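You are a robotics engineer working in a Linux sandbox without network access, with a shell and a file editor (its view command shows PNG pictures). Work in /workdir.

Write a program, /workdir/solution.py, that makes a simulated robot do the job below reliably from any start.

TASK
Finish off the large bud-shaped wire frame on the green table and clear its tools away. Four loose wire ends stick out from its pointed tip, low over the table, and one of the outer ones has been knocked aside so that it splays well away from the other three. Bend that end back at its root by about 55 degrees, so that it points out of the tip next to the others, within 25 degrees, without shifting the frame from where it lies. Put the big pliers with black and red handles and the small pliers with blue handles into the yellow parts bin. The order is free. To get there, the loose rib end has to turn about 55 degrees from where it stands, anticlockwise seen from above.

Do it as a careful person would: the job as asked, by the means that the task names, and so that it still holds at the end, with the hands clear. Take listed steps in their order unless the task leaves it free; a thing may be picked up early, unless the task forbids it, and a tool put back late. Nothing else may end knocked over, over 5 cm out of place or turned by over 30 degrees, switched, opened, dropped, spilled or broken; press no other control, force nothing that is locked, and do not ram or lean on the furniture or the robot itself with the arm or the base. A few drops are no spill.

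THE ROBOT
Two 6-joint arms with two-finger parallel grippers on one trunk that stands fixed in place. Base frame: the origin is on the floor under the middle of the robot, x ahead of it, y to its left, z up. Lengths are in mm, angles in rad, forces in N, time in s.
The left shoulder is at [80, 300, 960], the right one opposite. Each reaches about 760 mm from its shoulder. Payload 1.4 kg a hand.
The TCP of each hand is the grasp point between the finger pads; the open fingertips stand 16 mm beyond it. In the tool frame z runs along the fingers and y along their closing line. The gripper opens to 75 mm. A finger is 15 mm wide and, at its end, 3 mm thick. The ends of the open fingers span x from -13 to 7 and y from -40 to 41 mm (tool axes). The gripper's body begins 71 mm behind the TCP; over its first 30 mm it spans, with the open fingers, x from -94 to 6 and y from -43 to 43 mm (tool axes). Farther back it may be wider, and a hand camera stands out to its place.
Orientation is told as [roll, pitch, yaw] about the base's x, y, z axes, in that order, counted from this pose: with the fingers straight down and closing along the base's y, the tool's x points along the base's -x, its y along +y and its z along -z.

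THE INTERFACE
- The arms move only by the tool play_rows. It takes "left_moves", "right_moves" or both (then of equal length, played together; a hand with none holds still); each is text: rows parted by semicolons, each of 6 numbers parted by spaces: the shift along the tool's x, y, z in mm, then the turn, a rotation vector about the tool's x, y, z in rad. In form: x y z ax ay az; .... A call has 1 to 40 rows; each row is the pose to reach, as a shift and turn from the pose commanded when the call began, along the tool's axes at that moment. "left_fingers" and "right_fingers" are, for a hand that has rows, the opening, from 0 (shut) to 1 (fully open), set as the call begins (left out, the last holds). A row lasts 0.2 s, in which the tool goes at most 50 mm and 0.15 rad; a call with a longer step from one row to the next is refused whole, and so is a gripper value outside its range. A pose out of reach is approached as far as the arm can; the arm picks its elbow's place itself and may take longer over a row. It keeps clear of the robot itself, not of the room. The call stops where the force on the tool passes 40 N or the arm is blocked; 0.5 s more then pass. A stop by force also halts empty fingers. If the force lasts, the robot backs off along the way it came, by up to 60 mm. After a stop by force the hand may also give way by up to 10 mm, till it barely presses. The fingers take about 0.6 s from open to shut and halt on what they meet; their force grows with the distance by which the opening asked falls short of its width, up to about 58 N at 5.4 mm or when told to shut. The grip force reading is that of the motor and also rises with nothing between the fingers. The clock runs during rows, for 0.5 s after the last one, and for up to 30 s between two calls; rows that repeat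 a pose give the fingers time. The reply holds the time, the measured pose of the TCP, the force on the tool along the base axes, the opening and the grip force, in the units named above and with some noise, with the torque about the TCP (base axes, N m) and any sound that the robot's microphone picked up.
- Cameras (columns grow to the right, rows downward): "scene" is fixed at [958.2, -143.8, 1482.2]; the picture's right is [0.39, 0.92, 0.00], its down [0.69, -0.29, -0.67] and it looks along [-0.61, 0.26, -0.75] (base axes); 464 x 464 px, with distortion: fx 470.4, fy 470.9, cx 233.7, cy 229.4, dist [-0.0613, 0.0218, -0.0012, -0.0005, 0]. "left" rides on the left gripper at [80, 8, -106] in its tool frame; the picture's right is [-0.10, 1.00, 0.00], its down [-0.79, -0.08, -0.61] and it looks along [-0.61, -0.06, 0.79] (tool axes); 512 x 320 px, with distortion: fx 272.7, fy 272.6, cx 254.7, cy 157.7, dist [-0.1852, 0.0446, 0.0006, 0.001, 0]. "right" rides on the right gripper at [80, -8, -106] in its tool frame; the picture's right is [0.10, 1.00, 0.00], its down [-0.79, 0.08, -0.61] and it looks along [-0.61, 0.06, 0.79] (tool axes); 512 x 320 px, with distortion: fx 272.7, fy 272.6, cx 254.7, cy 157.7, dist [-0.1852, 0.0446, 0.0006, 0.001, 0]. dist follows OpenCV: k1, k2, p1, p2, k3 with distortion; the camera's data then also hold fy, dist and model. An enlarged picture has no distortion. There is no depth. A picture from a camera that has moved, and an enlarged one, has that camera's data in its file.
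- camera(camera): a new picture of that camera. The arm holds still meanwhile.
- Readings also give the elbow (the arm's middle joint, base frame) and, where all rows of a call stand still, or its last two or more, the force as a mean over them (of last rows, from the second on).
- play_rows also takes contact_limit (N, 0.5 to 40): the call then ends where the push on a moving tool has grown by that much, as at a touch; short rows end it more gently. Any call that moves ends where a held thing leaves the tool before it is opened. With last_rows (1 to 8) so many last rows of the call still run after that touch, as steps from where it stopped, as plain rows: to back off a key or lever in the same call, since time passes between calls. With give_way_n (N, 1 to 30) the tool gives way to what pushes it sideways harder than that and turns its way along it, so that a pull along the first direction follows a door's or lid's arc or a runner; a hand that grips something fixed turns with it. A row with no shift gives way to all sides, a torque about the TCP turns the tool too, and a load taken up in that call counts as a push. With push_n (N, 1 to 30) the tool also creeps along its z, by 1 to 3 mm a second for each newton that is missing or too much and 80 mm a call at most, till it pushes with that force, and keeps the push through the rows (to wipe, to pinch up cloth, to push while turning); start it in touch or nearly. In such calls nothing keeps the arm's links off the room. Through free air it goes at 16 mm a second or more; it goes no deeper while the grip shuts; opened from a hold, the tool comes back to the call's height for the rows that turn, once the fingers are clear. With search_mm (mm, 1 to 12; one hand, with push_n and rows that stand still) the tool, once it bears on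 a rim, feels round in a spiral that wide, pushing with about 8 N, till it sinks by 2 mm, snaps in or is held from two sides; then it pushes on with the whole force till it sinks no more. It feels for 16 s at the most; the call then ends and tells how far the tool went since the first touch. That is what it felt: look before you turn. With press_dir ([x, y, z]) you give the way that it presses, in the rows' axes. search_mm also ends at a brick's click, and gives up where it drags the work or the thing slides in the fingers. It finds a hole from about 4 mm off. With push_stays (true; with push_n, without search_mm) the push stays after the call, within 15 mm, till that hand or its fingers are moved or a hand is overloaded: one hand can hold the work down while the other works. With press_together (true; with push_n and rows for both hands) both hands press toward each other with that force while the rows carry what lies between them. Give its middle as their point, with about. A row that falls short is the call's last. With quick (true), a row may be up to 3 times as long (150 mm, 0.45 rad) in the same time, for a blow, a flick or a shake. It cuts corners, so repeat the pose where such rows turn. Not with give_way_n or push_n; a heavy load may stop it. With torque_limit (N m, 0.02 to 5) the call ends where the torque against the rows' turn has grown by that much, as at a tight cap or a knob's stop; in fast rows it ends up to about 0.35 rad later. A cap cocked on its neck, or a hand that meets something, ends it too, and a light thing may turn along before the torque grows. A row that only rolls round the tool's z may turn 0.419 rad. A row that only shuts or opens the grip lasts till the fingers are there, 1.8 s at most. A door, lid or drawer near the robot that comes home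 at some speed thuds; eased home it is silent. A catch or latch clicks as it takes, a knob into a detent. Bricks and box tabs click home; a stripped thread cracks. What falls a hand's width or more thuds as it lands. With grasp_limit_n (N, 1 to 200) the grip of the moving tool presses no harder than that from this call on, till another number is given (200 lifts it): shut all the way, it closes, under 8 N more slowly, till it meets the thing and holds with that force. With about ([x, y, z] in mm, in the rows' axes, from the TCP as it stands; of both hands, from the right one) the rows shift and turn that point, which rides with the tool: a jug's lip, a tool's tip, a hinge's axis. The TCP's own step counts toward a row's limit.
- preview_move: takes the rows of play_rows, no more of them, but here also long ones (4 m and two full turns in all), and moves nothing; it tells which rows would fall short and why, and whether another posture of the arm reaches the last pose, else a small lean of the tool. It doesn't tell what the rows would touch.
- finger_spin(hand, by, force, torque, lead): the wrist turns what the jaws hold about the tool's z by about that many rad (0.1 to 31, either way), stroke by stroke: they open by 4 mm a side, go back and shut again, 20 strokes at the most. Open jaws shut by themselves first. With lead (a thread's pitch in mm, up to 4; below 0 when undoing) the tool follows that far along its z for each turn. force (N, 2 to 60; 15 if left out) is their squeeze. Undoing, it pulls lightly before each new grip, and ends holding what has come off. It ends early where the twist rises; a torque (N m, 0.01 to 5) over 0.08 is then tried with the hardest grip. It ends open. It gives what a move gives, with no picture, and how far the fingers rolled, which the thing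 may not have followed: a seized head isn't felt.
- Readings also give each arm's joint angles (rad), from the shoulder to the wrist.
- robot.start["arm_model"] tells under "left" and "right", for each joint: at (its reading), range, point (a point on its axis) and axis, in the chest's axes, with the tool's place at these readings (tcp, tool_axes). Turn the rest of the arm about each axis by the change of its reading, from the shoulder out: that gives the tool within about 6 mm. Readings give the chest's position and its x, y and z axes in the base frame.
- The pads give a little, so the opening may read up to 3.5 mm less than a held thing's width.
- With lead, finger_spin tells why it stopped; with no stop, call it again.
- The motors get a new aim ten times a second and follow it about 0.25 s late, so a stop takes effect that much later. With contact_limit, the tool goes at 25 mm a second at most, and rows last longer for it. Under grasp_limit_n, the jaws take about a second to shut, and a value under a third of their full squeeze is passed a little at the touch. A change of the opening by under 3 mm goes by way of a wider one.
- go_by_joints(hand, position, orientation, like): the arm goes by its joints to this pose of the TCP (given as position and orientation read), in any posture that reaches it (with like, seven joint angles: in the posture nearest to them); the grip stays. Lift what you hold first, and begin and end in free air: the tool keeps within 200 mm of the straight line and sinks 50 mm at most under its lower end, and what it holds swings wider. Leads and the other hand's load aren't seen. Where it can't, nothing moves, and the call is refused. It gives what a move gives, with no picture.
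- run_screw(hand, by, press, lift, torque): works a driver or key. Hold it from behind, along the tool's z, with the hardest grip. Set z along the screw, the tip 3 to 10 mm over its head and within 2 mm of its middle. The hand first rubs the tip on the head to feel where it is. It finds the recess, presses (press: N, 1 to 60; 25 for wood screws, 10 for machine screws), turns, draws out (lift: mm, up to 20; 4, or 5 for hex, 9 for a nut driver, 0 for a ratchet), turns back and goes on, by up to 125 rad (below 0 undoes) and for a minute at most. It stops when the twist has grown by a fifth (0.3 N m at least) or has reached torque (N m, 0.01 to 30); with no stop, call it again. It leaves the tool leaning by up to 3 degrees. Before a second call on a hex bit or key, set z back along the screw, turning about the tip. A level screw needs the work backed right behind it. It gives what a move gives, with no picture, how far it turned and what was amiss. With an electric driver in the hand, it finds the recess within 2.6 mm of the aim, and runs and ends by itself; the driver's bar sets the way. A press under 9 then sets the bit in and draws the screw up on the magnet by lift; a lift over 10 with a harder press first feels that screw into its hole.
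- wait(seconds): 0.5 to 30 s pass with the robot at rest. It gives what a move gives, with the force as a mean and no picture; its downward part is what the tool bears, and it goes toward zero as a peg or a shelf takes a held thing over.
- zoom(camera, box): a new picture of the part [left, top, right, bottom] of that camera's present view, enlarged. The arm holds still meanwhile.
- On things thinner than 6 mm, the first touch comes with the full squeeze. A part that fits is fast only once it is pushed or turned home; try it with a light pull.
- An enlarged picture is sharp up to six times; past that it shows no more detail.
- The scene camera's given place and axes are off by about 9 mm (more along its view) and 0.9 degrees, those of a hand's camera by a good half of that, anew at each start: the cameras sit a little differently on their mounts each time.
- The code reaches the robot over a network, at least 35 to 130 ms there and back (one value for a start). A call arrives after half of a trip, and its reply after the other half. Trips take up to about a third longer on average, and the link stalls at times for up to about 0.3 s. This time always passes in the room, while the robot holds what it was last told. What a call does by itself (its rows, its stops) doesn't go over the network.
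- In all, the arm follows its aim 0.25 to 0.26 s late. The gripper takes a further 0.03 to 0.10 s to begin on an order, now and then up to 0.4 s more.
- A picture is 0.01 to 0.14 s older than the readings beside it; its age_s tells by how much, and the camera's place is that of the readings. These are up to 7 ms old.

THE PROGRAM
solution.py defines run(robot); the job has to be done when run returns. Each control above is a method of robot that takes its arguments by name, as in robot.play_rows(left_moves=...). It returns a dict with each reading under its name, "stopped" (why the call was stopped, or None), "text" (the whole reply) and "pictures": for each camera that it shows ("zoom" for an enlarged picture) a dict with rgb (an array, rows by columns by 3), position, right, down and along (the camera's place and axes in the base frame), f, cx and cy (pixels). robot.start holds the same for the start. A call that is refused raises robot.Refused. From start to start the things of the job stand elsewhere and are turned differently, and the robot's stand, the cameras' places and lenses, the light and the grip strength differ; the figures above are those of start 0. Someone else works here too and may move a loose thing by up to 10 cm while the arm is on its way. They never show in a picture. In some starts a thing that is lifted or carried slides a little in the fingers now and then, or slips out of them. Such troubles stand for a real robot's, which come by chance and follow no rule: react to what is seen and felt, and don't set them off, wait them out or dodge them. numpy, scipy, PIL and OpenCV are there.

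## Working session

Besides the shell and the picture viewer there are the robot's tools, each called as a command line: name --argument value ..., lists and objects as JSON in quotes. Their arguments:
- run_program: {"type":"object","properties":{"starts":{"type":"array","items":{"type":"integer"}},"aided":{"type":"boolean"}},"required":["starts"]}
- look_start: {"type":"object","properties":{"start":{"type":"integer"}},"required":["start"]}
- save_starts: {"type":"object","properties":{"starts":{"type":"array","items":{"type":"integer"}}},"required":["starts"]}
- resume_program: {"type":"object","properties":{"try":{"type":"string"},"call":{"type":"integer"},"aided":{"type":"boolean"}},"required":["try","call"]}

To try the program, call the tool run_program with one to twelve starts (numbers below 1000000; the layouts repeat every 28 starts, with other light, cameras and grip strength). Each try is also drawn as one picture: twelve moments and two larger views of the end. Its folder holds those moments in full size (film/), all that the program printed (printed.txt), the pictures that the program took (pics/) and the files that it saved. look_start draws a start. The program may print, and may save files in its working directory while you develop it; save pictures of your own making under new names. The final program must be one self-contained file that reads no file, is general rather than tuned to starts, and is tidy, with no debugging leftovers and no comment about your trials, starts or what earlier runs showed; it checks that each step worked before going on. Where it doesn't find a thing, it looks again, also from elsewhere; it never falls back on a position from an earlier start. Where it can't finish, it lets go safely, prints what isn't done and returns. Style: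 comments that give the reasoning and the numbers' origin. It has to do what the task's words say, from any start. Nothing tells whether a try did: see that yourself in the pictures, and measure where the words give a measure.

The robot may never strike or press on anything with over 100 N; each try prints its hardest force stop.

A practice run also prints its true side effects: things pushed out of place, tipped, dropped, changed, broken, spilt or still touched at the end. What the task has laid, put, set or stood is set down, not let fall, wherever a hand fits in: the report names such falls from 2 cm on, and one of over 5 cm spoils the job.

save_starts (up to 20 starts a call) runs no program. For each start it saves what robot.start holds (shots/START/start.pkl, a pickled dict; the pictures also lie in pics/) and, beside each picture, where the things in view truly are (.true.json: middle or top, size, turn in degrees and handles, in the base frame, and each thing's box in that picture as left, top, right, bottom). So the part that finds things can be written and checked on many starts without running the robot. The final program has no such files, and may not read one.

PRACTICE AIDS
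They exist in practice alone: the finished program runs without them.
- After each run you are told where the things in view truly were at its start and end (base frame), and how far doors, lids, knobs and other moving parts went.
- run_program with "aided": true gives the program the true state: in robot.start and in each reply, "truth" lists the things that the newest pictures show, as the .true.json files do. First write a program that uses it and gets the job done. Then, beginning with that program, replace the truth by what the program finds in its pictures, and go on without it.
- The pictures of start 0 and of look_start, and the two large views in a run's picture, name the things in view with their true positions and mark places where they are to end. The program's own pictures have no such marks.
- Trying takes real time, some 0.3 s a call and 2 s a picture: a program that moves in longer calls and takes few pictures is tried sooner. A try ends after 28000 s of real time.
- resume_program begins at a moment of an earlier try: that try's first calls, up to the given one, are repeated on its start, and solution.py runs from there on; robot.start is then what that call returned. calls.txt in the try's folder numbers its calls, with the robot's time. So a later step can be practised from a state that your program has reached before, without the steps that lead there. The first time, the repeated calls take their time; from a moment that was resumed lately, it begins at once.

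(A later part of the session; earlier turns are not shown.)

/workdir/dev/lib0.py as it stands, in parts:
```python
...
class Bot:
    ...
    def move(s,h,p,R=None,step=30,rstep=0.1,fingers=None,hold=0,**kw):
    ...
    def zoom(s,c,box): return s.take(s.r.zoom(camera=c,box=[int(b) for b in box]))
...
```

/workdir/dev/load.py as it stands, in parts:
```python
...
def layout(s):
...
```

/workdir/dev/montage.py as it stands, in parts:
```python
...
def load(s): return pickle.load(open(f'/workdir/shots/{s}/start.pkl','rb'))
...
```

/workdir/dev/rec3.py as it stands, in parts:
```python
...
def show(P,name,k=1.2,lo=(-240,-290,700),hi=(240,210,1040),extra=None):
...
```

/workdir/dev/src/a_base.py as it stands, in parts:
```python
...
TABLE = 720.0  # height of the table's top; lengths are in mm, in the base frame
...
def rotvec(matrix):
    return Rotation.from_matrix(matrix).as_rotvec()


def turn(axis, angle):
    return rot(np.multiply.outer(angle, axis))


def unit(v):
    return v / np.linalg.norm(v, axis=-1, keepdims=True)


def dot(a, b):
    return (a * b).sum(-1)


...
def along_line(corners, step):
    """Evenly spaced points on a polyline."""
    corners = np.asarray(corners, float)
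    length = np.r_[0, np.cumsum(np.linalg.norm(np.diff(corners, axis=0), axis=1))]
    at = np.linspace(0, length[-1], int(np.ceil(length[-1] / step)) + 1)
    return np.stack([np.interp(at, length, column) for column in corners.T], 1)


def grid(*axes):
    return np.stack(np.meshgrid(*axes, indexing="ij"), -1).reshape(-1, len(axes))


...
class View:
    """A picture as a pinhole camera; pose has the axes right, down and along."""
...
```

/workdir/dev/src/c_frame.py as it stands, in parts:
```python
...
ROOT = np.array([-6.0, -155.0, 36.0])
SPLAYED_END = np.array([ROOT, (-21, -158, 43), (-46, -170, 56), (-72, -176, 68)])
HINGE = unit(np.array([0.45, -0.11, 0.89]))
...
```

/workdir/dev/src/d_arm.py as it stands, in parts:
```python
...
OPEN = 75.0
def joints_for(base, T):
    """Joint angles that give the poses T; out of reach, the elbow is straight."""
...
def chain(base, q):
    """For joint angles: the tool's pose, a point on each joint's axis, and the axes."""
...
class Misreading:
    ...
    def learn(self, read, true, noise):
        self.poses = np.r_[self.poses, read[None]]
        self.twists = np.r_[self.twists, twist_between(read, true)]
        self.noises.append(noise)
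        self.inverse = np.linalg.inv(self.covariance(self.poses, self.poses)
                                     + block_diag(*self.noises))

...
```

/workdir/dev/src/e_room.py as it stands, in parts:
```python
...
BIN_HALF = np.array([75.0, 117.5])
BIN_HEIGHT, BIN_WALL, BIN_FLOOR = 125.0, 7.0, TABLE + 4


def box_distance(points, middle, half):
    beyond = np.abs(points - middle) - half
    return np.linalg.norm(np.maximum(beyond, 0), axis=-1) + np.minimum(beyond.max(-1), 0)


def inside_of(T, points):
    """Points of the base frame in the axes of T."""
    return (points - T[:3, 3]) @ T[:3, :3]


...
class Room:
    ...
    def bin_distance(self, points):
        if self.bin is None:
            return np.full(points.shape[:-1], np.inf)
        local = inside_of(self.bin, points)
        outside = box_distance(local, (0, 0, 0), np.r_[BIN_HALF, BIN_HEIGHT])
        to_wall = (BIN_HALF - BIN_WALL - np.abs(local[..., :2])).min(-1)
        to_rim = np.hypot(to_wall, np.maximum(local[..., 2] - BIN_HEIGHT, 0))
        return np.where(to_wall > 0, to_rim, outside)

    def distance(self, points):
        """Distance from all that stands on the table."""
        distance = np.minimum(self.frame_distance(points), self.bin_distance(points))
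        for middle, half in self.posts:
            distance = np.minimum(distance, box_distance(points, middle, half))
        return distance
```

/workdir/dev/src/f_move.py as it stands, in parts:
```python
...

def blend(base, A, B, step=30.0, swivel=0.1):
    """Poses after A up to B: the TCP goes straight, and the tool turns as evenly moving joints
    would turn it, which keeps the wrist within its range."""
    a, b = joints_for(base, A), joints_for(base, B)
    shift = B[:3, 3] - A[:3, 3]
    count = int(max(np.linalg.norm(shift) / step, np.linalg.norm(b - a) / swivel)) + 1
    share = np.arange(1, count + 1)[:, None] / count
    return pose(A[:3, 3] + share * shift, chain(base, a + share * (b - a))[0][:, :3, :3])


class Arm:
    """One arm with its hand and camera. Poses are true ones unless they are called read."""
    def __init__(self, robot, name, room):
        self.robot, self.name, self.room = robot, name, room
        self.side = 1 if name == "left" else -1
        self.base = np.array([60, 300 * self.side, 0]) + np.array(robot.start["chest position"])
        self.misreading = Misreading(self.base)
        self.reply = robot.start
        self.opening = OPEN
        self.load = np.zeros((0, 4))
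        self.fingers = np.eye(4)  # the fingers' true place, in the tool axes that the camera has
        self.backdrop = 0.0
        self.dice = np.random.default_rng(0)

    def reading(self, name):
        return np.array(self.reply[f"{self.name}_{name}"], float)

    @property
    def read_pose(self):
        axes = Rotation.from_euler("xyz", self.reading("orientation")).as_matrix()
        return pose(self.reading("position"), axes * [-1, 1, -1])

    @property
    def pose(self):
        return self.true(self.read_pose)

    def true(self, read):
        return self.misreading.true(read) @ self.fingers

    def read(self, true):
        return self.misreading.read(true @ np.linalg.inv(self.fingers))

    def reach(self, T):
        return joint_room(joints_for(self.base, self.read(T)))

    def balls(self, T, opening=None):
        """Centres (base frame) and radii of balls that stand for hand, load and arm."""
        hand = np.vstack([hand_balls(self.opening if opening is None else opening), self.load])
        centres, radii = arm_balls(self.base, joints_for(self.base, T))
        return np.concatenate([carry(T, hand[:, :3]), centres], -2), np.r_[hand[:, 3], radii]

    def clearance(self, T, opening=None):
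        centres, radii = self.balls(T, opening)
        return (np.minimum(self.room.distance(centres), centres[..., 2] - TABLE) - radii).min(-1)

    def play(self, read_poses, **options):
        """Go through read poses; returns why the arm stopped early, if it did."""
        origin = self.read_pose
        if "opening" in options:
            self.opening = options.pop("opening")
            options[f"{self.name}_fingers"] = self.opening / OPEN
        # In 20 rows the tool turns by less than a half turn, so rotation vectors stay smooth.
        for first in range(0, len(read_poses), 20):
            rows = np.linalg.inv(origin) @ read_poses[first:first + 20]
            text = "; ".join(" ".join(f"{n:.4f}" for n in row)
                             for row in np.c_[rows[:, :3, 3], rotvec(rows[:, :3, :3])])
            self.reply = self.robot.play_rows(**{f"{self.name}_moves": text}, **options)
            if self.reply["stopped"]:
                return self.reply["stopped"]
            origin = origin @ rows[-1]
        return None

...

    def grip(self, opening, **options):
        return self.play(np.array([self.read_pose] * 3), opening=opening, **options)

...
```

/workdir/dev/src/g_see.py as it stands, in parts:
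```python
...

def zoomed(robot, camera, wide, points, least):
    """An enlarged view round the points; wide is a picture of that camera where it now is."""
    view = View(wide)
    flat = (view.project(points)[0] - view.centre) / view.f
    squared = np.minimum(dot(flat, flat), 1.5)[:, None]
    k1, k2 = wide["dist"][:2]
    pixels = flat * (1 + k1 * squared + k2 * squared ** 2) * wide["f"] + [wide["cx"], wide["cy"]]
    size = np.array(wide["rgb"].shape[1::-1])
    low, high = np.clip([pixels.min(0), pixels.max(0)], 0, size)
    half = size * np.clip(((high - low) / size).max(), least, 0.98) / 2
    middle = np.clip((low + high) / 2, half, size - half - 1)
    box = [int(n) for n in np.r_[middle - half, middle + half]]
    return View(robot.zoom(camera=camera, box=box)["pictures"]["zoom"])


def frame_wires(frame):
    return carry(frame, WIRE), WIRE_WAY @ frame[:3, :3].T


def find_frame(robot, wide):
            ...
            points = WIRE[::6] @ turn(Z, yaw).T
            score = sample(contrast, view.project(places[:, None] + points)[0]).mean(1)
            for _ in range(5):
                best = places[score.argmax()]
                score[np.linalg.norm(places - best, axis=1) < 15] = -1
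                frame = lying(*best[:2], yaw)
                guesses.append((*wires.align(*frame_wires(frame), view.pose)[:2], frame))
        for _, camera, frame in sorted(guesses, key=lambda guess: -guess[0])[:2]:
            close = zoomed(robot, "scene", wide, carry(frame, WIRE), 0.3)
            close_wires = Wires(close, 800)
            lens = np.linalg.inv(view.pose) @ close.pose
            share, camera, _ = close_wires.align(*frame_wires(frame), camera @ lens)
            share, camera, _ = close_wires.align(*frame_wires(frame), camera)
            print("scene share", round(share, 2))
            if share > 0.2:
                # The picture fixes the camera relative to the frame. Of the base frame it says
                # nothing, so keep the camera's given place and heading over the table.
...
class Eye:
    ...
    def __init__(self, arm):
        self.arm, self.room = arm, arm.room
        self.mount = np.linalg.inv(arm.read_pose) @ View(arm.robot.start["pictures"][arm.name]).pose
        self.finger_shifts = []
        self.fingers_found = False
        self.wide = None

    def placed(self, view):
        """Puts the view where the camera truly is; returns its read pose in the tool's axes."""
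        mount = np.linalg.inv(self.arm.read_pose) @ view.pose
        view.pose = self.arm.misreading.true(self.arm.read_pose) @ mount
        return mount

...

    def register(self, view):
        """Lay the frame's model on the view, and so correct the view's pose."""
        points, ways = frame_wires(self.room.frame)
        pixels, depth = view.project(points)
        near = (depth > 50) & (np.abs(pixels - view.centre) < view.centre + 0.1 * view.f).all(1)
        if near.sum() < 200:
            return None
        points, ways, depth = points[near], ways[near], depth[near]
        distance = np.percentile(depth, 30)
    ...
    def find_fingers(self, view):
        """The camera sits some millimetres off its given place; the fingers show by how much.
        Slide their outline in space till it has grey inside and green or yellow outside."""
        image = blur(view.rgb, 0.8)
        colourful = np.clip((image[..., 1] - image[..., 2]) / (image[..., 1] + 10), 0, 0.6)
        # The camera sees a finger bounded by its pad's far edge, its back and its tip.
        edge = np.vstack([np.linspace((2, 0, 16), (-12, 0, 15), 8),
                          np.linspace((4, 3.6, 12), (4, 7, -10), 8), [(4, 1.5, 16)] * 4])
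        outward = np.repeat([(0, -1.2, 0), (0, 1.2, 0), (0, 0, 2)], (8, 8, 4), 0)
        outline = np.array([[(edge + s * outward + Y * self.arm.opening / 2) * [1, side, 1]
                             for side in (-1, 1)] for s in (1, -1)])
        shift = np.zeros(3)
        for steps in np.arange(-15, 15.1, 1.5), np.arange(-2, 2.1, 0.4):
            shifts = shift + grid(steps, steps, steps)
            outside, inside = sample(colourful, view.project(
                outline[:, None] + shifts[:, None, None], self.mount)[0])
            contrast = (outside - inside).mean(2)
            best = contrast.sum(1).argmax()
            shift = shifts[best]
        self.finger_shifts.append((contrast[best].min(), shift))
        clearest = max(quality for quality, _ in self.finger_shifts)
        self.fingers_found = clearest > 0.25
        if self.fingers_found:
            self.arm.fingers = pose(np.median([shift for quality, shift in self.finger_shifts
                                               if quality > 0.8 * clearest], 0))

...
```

```bash
cd /workdir/dev; python3 - <<'E'
s=open('src/f_move.py').read()
a=s.index('    def play('); b=s.index('    def grip(')
s=s[:a]+'''    def with_friction(self, read_poses):
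        """A joint trails its command by a fixed angle, so one that turns back stands still for
        twice that. Returns the poses with that much added, and each joint's last direction.
        Measured in free air: 3 to 4 mrad, and 25 mrad for each metre of reach at the shoulder."""
        q = joints_for(self.base, np.r_[self.read_pose[None], read_poses])
        senses = [self.sense]
        for step in np.diff(q, axis=0):
            senses.append(np.clip(senses[-1] + step / 0.0015, -1, 1))
        trail = np.tile([0.003, 0, 0.004, 0.003, 0.003, 0.003], (len(read_poses), 1))
        trail[:, 1] = 0.025e-3 * np.linalg.norm((read_poses[:, :3, 3] - self.base)[:, :2], axis=1)
        return chain(self.base, q[1:] + trail * (senses[1:] - self.sense))[0], senses[-1]

    def play(self, read_poses, **options):
        """Go through read poses; returns why the arm stopped early, if it did."""
        origin = self.read_pose
        read_poses, self.sense = self.with_friction(read_poses)
        if "opening" in options:
            self.opening = options.pop("opening")
            options[f"{self.name}_fingers"] = self.opening / OPEN
        # In 20 rows the tool turns by less than a half turn, so rotation vectors stay smooth.
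        for first in range(0, len(read_poses), 20):
            rows = np.linalg.inv(origin) @ read_poses[first:first + 20]
            text = "; ".join(" ".join(f"{n:.4f}" for n in row)
                             for row in np.c_[rows[:, :3, 3], rotvec(rows[:, :3, :3])])
            self.reply = self.robot.play_rows(**{f"{self.name}_moves": text}, **options)
            if self.reply["stopped"]:
                return self.reply["stopped"]
            origin = origin @ rows[-1]
        return None

    def glide(self, *goals, step=20.0, **options):
        """Straight through the goals, with no regard to the room, and a last row at rest."""
        stops = np.r_[self.read_pose[None], self.read(np.array(goals))]
        rows = np.vstack([blend(self.base, a, b, step) for a, b in zip(stops, stops[1:])])
        return self.play(np.r_[rows, rows[-1:]], **options)

    def edge_to(self, goal, step=6.0, **options):
        """A short, exact move. Turning the shoulder back a little is a matter of luck (10 mm of
        dead band), so then the elbow and the wrist do its part, at the price of a slight tilt."""
        now, read = joints_for(self.base, self.read_pose), self.read(goal)
        q = joints_for(self.base, read)
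        back = q[1] - now[1]
        if back * self.sense[1] < 0:
            _, points, axes = chain(self.base, q)
            effect = np.c_[np.cross(axes, read[:3, 3] - points), 40 * axes][1:4].T
            shares = np.linalg.lstsq(effect[:, 1:], effect[:, 0] * back, rcond=None)[0]
            if np.linalg.norm(effect @ np.r_[-back, shares]) < 2:
                q[1:4] += np.r_[-back, shares]
        rows = chain(self.base, np.linspace(now, q, len(blend(self.base, self.read_pose, read, step)) + 1))[0]
        return self.play(np.r_[rows[1:], rows[-1:]], **options)

    def settle(self, goal, within=1.5):
        """Repeat the remaining step till the TCP is there."""
        for _ in range(4):
            if np.linalg.norm((self.pose - goal)[:3, 3]) < within or self.edge_to(goal):
                return

'''+s[b:]
s=s.replace("        self.backdrop = 0.0\n","        self.sense = np.zeros(6)\n")
s=s.replace("def blend(base, A, B, step=30.0, swivel=0.1):","def blend(base, A, B, step):").replace("np.linalg.norm(b - a) / swivel)","np.linalg.norm(b - a) * 250 / step)").replace("max(np.linalg.norm(shift) / step, np.linalg.norm(b - a) * 250 / step)","max(np.linalg.norm(shift), 250 * np.linalg.norm(b - a)) / step")
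open('src/f_move.py','w').write(s)

s=open('src/g_see.py').read()
a=s.index('def zoomed('); b=s.index('def frame_wires')
s=s[:a]+'''def zoomed(robot, name, camera, points, least):
    """An enlarged view round the points, of at least that share of the picture's width."""
    lens = robot.start["pictures"][name]
    local = inside_of(camera, points)
    flat = local[:, :2] / np.maximum(local[:, 2:], 20)
    squared = np.minimum(dot(flat, flat), 1.5)[:, None]
    k1, k2 = lens["dist"][:2]
    pixels = flat * (1 + k1 * squared + k2 * squared ** 2) * lens["f"] + [lens["cx"], lens["cy"]]
    size = np.array(lens["rgb"].shape[1::-1])
    low, high = np.clip([pixels.min(0), pixels.max(0)], 0, size)
    half = size * np.clip(((high - low) / size).max(), least, 0.98) / 2
    middle = np.clip((low + high) / 2, half, size - half - 1)
    box = [int(n) for n in np.r_[middle - half, middle + half]]
    return View(robot.zoom(camera=name, box=box)["pictures"]["zoom"])


'''+s[b:]
s=s.replace('zoomed(robot, "scene", wide, carry','zoomed(robot, "scene", view.pose, carry')
a=s.index('    def placed('); b=s.index('    def register')
s=s[:a]+'''    @property
    def camera(self):
        return self.arm.misreading.true(self.arm.read_pose) @ self.mount

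    def look(self):
        """The whole picture, placed where the camera truly is."""
        arm = self.arm
        view = View(arm.robot.camera(camera=arm.name)["pictures"][arm.name])
        view.pose = self.camera
        if arm.opening == OPEN:
            self.find_fingers(view)
        return view

    def study(self, points, least=0.4):
        """The wires round these points, in a view that the frame has placed; None if it doesn't
        show. Only an enlarged picture is sharp enough for that."""
        arm = self.arm
        view = zoomed(arm.robot, arm.name, self.camera, points, least)
        mount = np.linalg.inv(arm.read_pose) @ view.pose
        view.pose = arm.misreading.true(arm.read_pose) @ mount
        wires = self.register(view)
        if wires:
            arm.misreading.learn(arm.read_pose, view.pose @ np.linalg.inv(mount), view.noise)
        return wires

'''+s[b:]
s=s.replace("        self.wide = None\n","").replace("clearest > 0.25","clearest > 0.2")
open('src/g_see.py','w').write(s)
E
cat > src/h_bend.py <<'E'


# ---------------------------------------------------------------- bending the wire end

GOAL_TURN = np.radians(55)
PINCH_OPENING = 22.0


def end_points(turned):
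    """The splayed end, turned about its root, in the frame's axes (points 1 mm apart)."""
    return ROOT + (along_line(SPLAYED_END, 1.0) - ROOT) @ turn(HINGE, turned).T


def pinch_poses(frame, turned, attitudes):
    """Poses that have the wire's last 15 mm between the pads. An attitude is a roll about the
    wire, a swivel in the plane of the pads, and a slant of the wire out of that plane."""
    wire = end_points(turned)
    way = unit(wire[-1] - wire[-15])
    shut = unit(HINGE - way * (HINGE @ way))
    roll, swivel, slant = attitudes.T
    axes = (np.array([np.cross(way, shut), shut, -way]).T
            @ turn(Z, -roll) @ turn(X, slant) @ turn(Y, swivel))
    return frame @ pose(wire[-7] - axes @ [-3, 0, 7], axes)


def backed(T, by):
    return T @ pose([0, 0, -by])


def plan_bend(arm, first, last):
    """Poses that lead the wire from one angle to the other. The frame's wall, the bin and the
    arm's reach leave little room, so the hand changes its attitude on the way: the cheapest
    chain of attitudes, where lack of room costs much and swivelling on the wire a little."""
    axes = np.radians(np.arange(-180, 180, 5)), np.radians(np.arange(-100, 101, 5)), [-0.17, 0, 0.17]
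    attitudes, shape = grid(*axes), [len(axis) for axis in axes]
    angles = np.linspace(first, last, int(abs(last - first) / np.radians(7)) + 2)
    steps = grid(range(-2, 3), range(-2, 3), range(-1, 2))
    step_cost = (steps ** 2) @ [0.3, 0.3, 0.3]
    index = np.arange(len(attitudes)).reshape(shape)
    index = np.pad(np.pad(index, ((2, 2), (0, 0), (0, 0)), "wrap"), ((0, 0), (2, 2), (1, 1)), "edge")
    sources = np.array([index[2 + i:, 2 + j:, 1 + k:][:shape[0], :shape[1], :shape[2]].ravel()
                        for i, j, k in steps])
    total, stages = None, []
    for angle in angles:
        poses = pinch_poses(arm.room.frame, angle, attitudes)
        room = np.full(len(poses), -np.inf)
        able = arm.reach(poses) > 0.05
        if total is None:
            room[able] = arm.roominess(poses[able], PINCH_OPENING)
            able &= arm.reach(backed(poses, 25)) > 0.05
            room[able] = np.minimum(room[able], arm.roominess(backed(poses[able], 25), PINCH_OPENING))
            before, total = None, np.where(able, 0, np.inf)
        else:
            options = total[sources] + step_cost[:, None]
            before, total = sources[options.argmin(0), np.arange(len(poses))], options.min(0)
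            able &= total < np.inf
            room[able] = arm.roominess(poses[able], 2)
        total = total + (np.maximum(22 - room, 0) / 4) ** 2 + 10 * np.abs(attitudes[:, 2])
        stages.append((poses, room, before))
    best, chosen = total.argmin(), []
    for poses, room, before in reversed(stages):
        chosen.insert(0, (poses[best], room[best], attitudes[best]))
        best = best if before is None else before[best]
    return angles, chosen
E
python3 - <<'E'
s=open('/workdir/dev/src/f_move.py').read()
s=s.replace('''    def with_friction(''','''    def roominess(self, T, opening=None):
        """Like clearance, but the fingertips, whose place is best known, may come twice as near."""
        centres, radii = self.balls(T, opening)
        gaps = np.minimum(self.room.distance(centres), centres[..., 2] - TABLE) - radii
        return (gaps * np.where(radii < 2, 2, 1)).min(-1)

    def with_friction(''')
open('/workdir/dev/src/f_move.py','w').write(s)
s=open('/workdir/dev/src/e_room.py').read()
a=s.index("        outside = box_distance(local"); b=s.index("    def distance")
s=s[:a]+'''        local[..., 0] = np.abs(local[..., 0])
        return np.min([box_distance(local, *wall) for wall in BIN_WALLS], 0)

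'''+s[b:]
s=s.replace("BIN_HEIGHT, BIN_WALL, BIN_FLOOR = 125.0, 7.0, TABLE + 4\n","""BIN_HEIGHT, BIN_FRONT, BIN_FLOOR = 125.0, 72.0, TABLE + 4
BIN_WALLS = [((71.5, 0, 0), (3.5, 117.5, BIN_HEIGHT)), ((0, 114, 0), (75, 3.5, BIN_HEIGHT)),
             ((0, -114, 0), (75, 3.5, BIN_FRONT))]
""")
open('/workdir/dev/src/e_room.py','w').write(s)
E
cat > t_plan.py <<'E'
exec(open('/workdir/dev/load.py').read())
for s in map(int,sys.argv[1:]):
    room,T,C=layout(s)
    class R: start=pickle.load(open(f'/workdir/shots/{s}/start.pkl','rb'))
    arm=Arm(R,'right',room); t=time.time(); a,ch=plan_bend(arm,0,np.radians(57))
    print(s,'%.1fs'%(time.time()-t),np.array([c[1] for c in ch]).round(),[np.degrees(ch[k][2]).round().astype(int).tolist() for k in(0,4,-1)])
E
python3 t_plan.py 0 1 4 6 7 9 11 13 20 24
```

```text
0 1.8s [22. 20. 19. 17. 22. 27. 23. 20. 24. 16.] [[30, 55, 10], [40, 35, 0], [40, 5, 10]]
1 1.7s [19. 20. 26. 27. 22. 20. 21. 23. 23. 23.] [[45, 35, 10], [85, 25, 0], [135, 35, 0]]
4 1.7s [21. 23. 25. 25. 28. 30. 30. 27. 27. 24.] [[40, 60, 0], [60, 40, 0], [105, 35, 0]]
6 1.7s [22. 27. 29. 19. 22. 12. 12.  4.  3. -2.] [[-165, -60, -10], [-165, -35, -10], [-175, 0, -10]]
7 1.7s [19. 14. 20. 21. 22. 20. 21. 23. 23. 23.] [[45, 35, 10], [85, 25, 0], [135, 35, 0]]
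9 1.7s [10. 16. 20. 22. 17. 19. 12.  3.  1. -4.] [[35, 55, 0], [50, 35, 0], [15, 0, 10]]
11 1.6s [22. 24. 23. 24. 19. 26. 27. 13. 16. 13.] [[-160, -70, 0], [-165, -45, -10], [-155, -10, -10]]
13 1.7s [20. 26. 27. 27. 27. 30. 29. 28. 29. 26.] [[50, 55, 0], [65, 40, 0], [90, 40, 0]]
20 1.8s [ 19.  22.  19.  11.   3.  -7. -17.   1.  17.  26.] [[50, 55, 0], [80, 40, 10], [115, 35, -10]]
24 1.7s [-13.   2.  10.  16.  22.  24.  18.  20.  21.  23.] [[135, -15, -10], [135, 10, -10], [135, 35, 0]]
```

```bash
cd /workdir && ls -la . dev dev/src && cat dev/build.sh && wc -l dev/src/*.py && cat dev/src/a_base.py
```

```text
.:
total 80
drwxr-xr-x  9 agent agent  4096 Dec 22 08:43 .
drwxr-xr-x 22 root  root   4096 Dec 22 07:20 ..
drwxr-xr-x  2 agent agent  4096 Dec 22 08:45 __pycache__
drwxr-xr-x  3 agent agent  4096 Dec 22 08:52 dev
drwxr-xr-x  2 agent agent  4096 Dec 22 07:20 pics
drwxr-xr-x 20 agent agent  4096 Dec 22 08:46 runs
drwxr-xr-x 34 agent agent  4096 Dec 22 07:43 shots
-rw-r--r--  1 agent agent 42220 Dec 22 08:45 solution.py
drwxr-xr-x  3 agent agent  4096 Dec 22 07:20 start0
drwxr-xr-x  2 agent agent  4096 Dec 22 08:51 viz

dev:
total 1080820
drwxr-xr-x 3 agent agent      4096 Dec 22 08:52 .
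drwxr-xr-x 9 agent agent      4096 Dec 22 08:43 ..
-rw-r--r-- 1 agent agent   1643168 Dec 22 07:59 P1.npy
-rw-r--r-- 1 agent agent    236480 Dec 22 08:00 P2.npy
-rw-r--r-- 1 agent agent  13410344 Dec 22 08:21 P3.npy
-rw-r--r-- 1 agent agent   1020080 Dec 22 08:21 P4.npy
-rw-r--r-- 1 agent agent    251232 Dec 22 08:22 P5.npy
-rw-r--r-- 1 agent agent    103592 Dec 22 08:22 Pall.npy
-rw-r--r-- 1 agent agent 333573517 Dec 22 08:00 allviews.pkl
-rwxr-xr-x 1 agent agent       124 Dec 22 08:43 build.sh
-rw-r--r-- 1 agent agent   3982705 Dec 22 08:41 cands.pkl
-rw-r--r-- 1 agent agent       766 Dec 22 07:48 e1.py
-rw-r--r-- 1 agent agent      1508 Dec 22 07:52 e2.py
-rw-r--r-- 1 agent agent      2854 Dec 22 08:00 e3.py
-rw-r--r-- 1 agent agent      1355 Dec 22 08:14 errfit.py
-rw-r--r-- 1 agent agent       855 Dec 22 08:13 handshape.py
-rw-r--r-- 1 agent agent 183529798 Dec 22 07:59 handviews.pkl
-rw-r--r-- 1 agent agent 348752339 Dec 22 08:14 handviews7.pkl
-rw-r--r-- 1 agent agent      3259 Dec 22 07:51 lib0.py
-rw-r--r-- 1 agent agent     14149 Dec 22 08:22 lines.pkl
-rw-r--r-- 1 agent agent      1399 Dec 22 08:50 load.py
-rw-r--r-- 1 agent agent       608 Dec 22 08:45 mont.py
-rw-r--r-- 1 agent agent       533 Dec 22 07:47 montage.py
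-rw-r--r-- 1 agent agent       595 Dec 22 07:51 reach.py
-rw-r--r-- 1 agent agent      1958 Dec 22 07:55 rec1.py
-rw-r--r-- 1 agent agent       796 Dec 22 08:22 rec10.py
-rw-r--r-- 1 agent agent       626 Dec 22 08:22 rec11.py
-rw-r--r-- 1 agent agent      2096 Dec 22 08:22 rec12.py
-rw-r--r-- 1 agent agent      1632 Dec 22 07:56 rec2.py
-rw-r--r-- 1 agent agent      4529 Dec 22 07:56 rec3.py
-rw-r--r-- 1 agent agent      5124 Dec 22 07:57 rec4.py
-rw-r--r-- 1 agent agent      1584 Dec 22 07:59 rec5.py
-rw-r--r-- 1 agent agent      1493 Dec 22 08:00 rec6.py
-rw-r--r-- 1 agent agent      2013 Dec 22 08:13 rec7.py
-rw-r--r-- 1 agent agent       466 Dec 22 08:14 rec8.py
-rw-r--r-- 1 agent agent       819 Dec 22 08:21 rec9.py
-rw-r--r-- 1 agent agent  44183245 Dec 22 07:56 sceneviews.pkl
-rw-r--r-- 1 agent agent 154630794 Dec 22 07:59 sceneviews2.pkl
drwxr-xr-x 2 agent agent      4096 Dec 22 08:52 src
-rw-r--r-- 1 agent agent       488 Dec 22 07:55 t.py
-rw-r--r-- 1 agent agent      1648 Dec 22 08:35 t_bend.py
-rw-r--r-- 1 agent agent       726 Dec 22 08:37 t_bend2.py
-rw-r--r-- 1 agent agent       950 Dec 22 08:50 t_bend3.py
-rw-r--r-- 1 agent agent      1936 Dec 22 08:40 t_bend4.py
-rw-r--r-- 1 agent agent       880 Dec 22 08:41 t_bend5.py
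-rw-r--r-- 1 agent agent       830 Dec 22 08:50 t_bin.py
-rw-r--r-- 1 agent agent       593 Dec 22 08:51 t_f.py
-rw-r--r-- 1 agent agent       917 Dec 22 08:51 t_f2.py
-rw-r--r-- 1 agent agent      1037 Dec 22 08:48 t_fr.py
-rw-r--r-- 1 agent agent       747 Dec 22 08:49 t_fr2.py
-rw-r--r-- 1 agent agent      1041 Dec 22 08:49 t_fr3.py
-rw-r--r-- 1 agent agent       692 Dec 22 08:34 t_kin.py
-rw-r--r-- 1 agent agent      1359 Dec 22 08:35 t_lay.py
-rw-r--r-- 1 agent agent       396 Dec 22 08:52 t_plan.py
-rw-r--r-- 1 agent agent       982 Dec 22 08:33 t_scene.py
-rw-r--r-- 1 agent agent       946 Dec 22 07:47 tab.py
-rw-r--r-- 1 agent agent       833 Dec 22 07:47 tab2.py
-rw-r--r-- 1 agent agent       632 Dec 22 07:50 tab3.py
-rw-r--r-- 1 agent agent      1201 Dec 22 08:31 tips1.py
-rw-r--r-- 1 agent agent      1232 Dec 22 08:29 v1.py
-rw-r--r-- 1 agent agent  21170590 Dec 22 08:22 votes.npz
-rw-r--r-- 1 agent agent       793 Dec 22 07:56 wm.py
-rw-r--r-- 1 agent agent      2581 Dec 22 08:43 x1.py
-rw-r--r-- 1 agent agent      1153 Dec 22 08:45 x2.py

dev/src:
total 72
drwxr-xr-x 2 agent agent 4096 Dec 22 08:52 .
drwxr-xr-x 3 agent agent 4096 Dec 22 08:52 ..
-rw-r--r-- 1 agent agent 4979 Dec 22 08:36 a_base.py
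-rw-r--r-- 1 agent agent 5734 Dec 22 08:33 b_model.py
-rw-r--r-- 1 agent agent 6238 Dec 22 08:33 c_frame.py
-rw-r--r-- 1 agent agent 6739 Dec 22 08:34 d_arm.py
-rw-r--r-- 1 agent agent 2320 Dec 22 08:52 e_room.py
-rw-r--r-- 1 agent agent 8193 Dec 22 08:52 f_move.py
-rw-r--r-- 1 agent agent 8665 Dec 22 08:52 g_see.py
-rw-r--r-- 1 agent agent 3064 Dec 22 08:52 h_bend.py
#!/bin/bash
cd /workdir/dev; cat src/*.py $1 > ../solution.py; python3 -m py_compile ../solution.py && wc -l ../solution.py
  137 dev/src/a_base.py
   63 dev/src/b_model.py
  107 dev/src/c_frame.py
  139 dev/src/d_arm.py
   59 dev/src/e_room.py
  164 dev/src/f_move.py
  163 dev/src/g_see.py
   64 dev/src/h_bend.py
  896 total
import cv2
import numpy as np
from scipy import ndimage
from scipy.linalg import block_diag
from scipy.optimize import least_squares, minimize
from scipy.spatial import ConvexHull, cKDTree
from scipy.spatial.transform import Rotation

TABLE = 720.0  # height of the table's top; lengths are in mm, in the base frame
X, Y, Z = np.eye(3)


class Trouble(Exception):
    """A step that could not be done."""


# ---------------------------------------------------------------- geometry

def rot(vector):
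    return Rotation.from_rotvec(vector).as_matrix()


def rotvec(matrix):
    return Rotation.from_matrix(matrix).as_rotvec()


def turn(axis, angle):
    return rot(np.multiply.outer(angle, axis))


def unit(v):
    return v / np.linalg.norm(v, axis=-1, keepdims=True)


def dot(a, b):
    return (a * b).sum(-1)


def pose(place, axes=np.eye(3)):
    """4 x 4 poses from places and axes; either may be an array of many."""
    place, axes = np.asarray(place, float), np.asarray(axes, float)
    T = np.zeros(np.broadcast_shapes(place.shape[:-1], axes.shape[:-2]) + (4, 4))
    T[..., :3, :3], T[..., :3, 3], T[..., 3, 3] = axes, place, 1
    return T


def lying(x, y, yaw, z=TABLE):
    return pose(np.stack(np.broadcast_arrays(x, y, z), -1), turn(Z, yaw))


def heading(T):
    return np.arctan2(T[..., 1, 0], T[..., 0, 0])


def carry(T, points):
    """Points given in the axes of T, in the base frame."""
    return points @ np.swapaxes(T[..., :3, :3], -1, -2) + T[..., None, :3, 3]


def nudged(T, twist):
    """T turned about its own origin by twist[:3] and shifted by twist[3:] (base axes)."""
    return pose(T[..., :3, 3] + twist[..., 3:], rot(twist[..., :3]) @ T[..., :3, :3])


def twist_between(A, B):
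    """The twist that nudges A onto B."""
    spin = rotvec(B[..., :3, :3] @ np.swapaxes(A[..., :3, :3], -1, -2))
    return np.concatenate([spin, B[..., :3, 3] - A[..., :3, 3]], -1)


def along_line(corners, step):
    """Evenly spaced points on a polyline."""
    corners = np.asarray(corners, float)
    length = np.r_[0, np.cumsum(np.linalg.norm(np.diff(corners, axis=0), axis=1))]
    at = np.linspace(0, length[-1], int(np.ceil(length[-1] / step)) + 1)
    return np.stack([np.interp(at, length, column) for column in corners.T], 1)


def grid(*axes):
    return np.stack(np.meshgrid(*axes, indexing="ij"), -1).reshape(-1, len(axes))


# ---------------------------------------------------------------- pictures

class View:
    """A picture as a pinhole camera; pose has the axes right, down and along."""

    def __init__(self, picture):
        self.rgb, self.f = picture["rgb"], picture["f"]
        self.centre = np.array([picture["cx"], picture["cy"]])
        axes = np.array([picture[k] for k in ("right", "down", "along")], float).T
        self.pose = pose(picture["position"], rot(rotvec(axes)))
        self.valid = np.ones(self.rgb.shape[:2], bool)
        if "dist" in picture:
            self.straighten(picture)

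    def straighten(self, picture):
        """Take the lens' distortion out. Half as many pixels again keep thin wires sharp,
        and a canvas a fifth wider keeps the edges, which move outwards."""
        def matrix(fx, fy):
            return np.array([[fx, 0, self.centre[0]], [0, fy, self.centre[1]], [0, 0, 1]])
        lens = matrix(self.f, picture["fy"])
        size = (np.array(self.rgb.shape[1::-1]) * 1.8).astype(int)
        self.f, self.centre = 1.5 * self.f, size / 2
        maps = cv2.initUndistortRectifyMap(lens, np.asarray(picture["dist"], float), None,
                                           matrix(self.f, self.f), size, cv2.CV_32FC1)
        self.valid = cv2.remap(self.valid.astype(np.uint8), *maps, cv2.INTER_NEAREST) > 0
        self.rgb = cv2.remap(self.rgb, *maps, cv2.INTER_CUBIC, borderMode=cv2.BORDER_REPLICATE)

    def project(self, points, camera=None):
        """Pixels and depths of points, for the view's own pose or a trial one."""
        camera = self.pose if camera is None else camera
        local = (points - camera[:3, 3]) @ camera[:3, :3]
        depth = local[..., 2]
        return local[..., :2] * (self.f / np.maximum(depth, 1))[..., None] + self.centre, depth

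    def rays(self, pixels):
        """Directions through pixels, in the camera's axes, with a depth of 1."""
        flat = (np.asarray(pixels, float) - self.centre) / self.f
        return np.concatenate([flat, np.ones(flat.shape[:-1] + (1,))], -1)

    def on_plane(self, pixels, z):
        rays = self.rays(pixels) @ self.pose[:3, :3].T
        return self.pose[:3, 3] + rays * (z - self.pose[2, 3]) / np.minimum(rays[..., 2:], -1e-3)


def sample(image, pixels):
    """Values of an image at pixels, 0 outside it."""
    return ndimage.map_coordinates(image, np.moveaxis(pixels, -1, 0)[::-1], np.float32, order=1)


def disc(size):
    return cv2.getStructuringElement(cv2.MORPH_ELLIPSE, (size, size))


def blur(image, sigma):
    return cv2.GaussianBlur(image.astype(np.float32), (0, 0), sigma)
```

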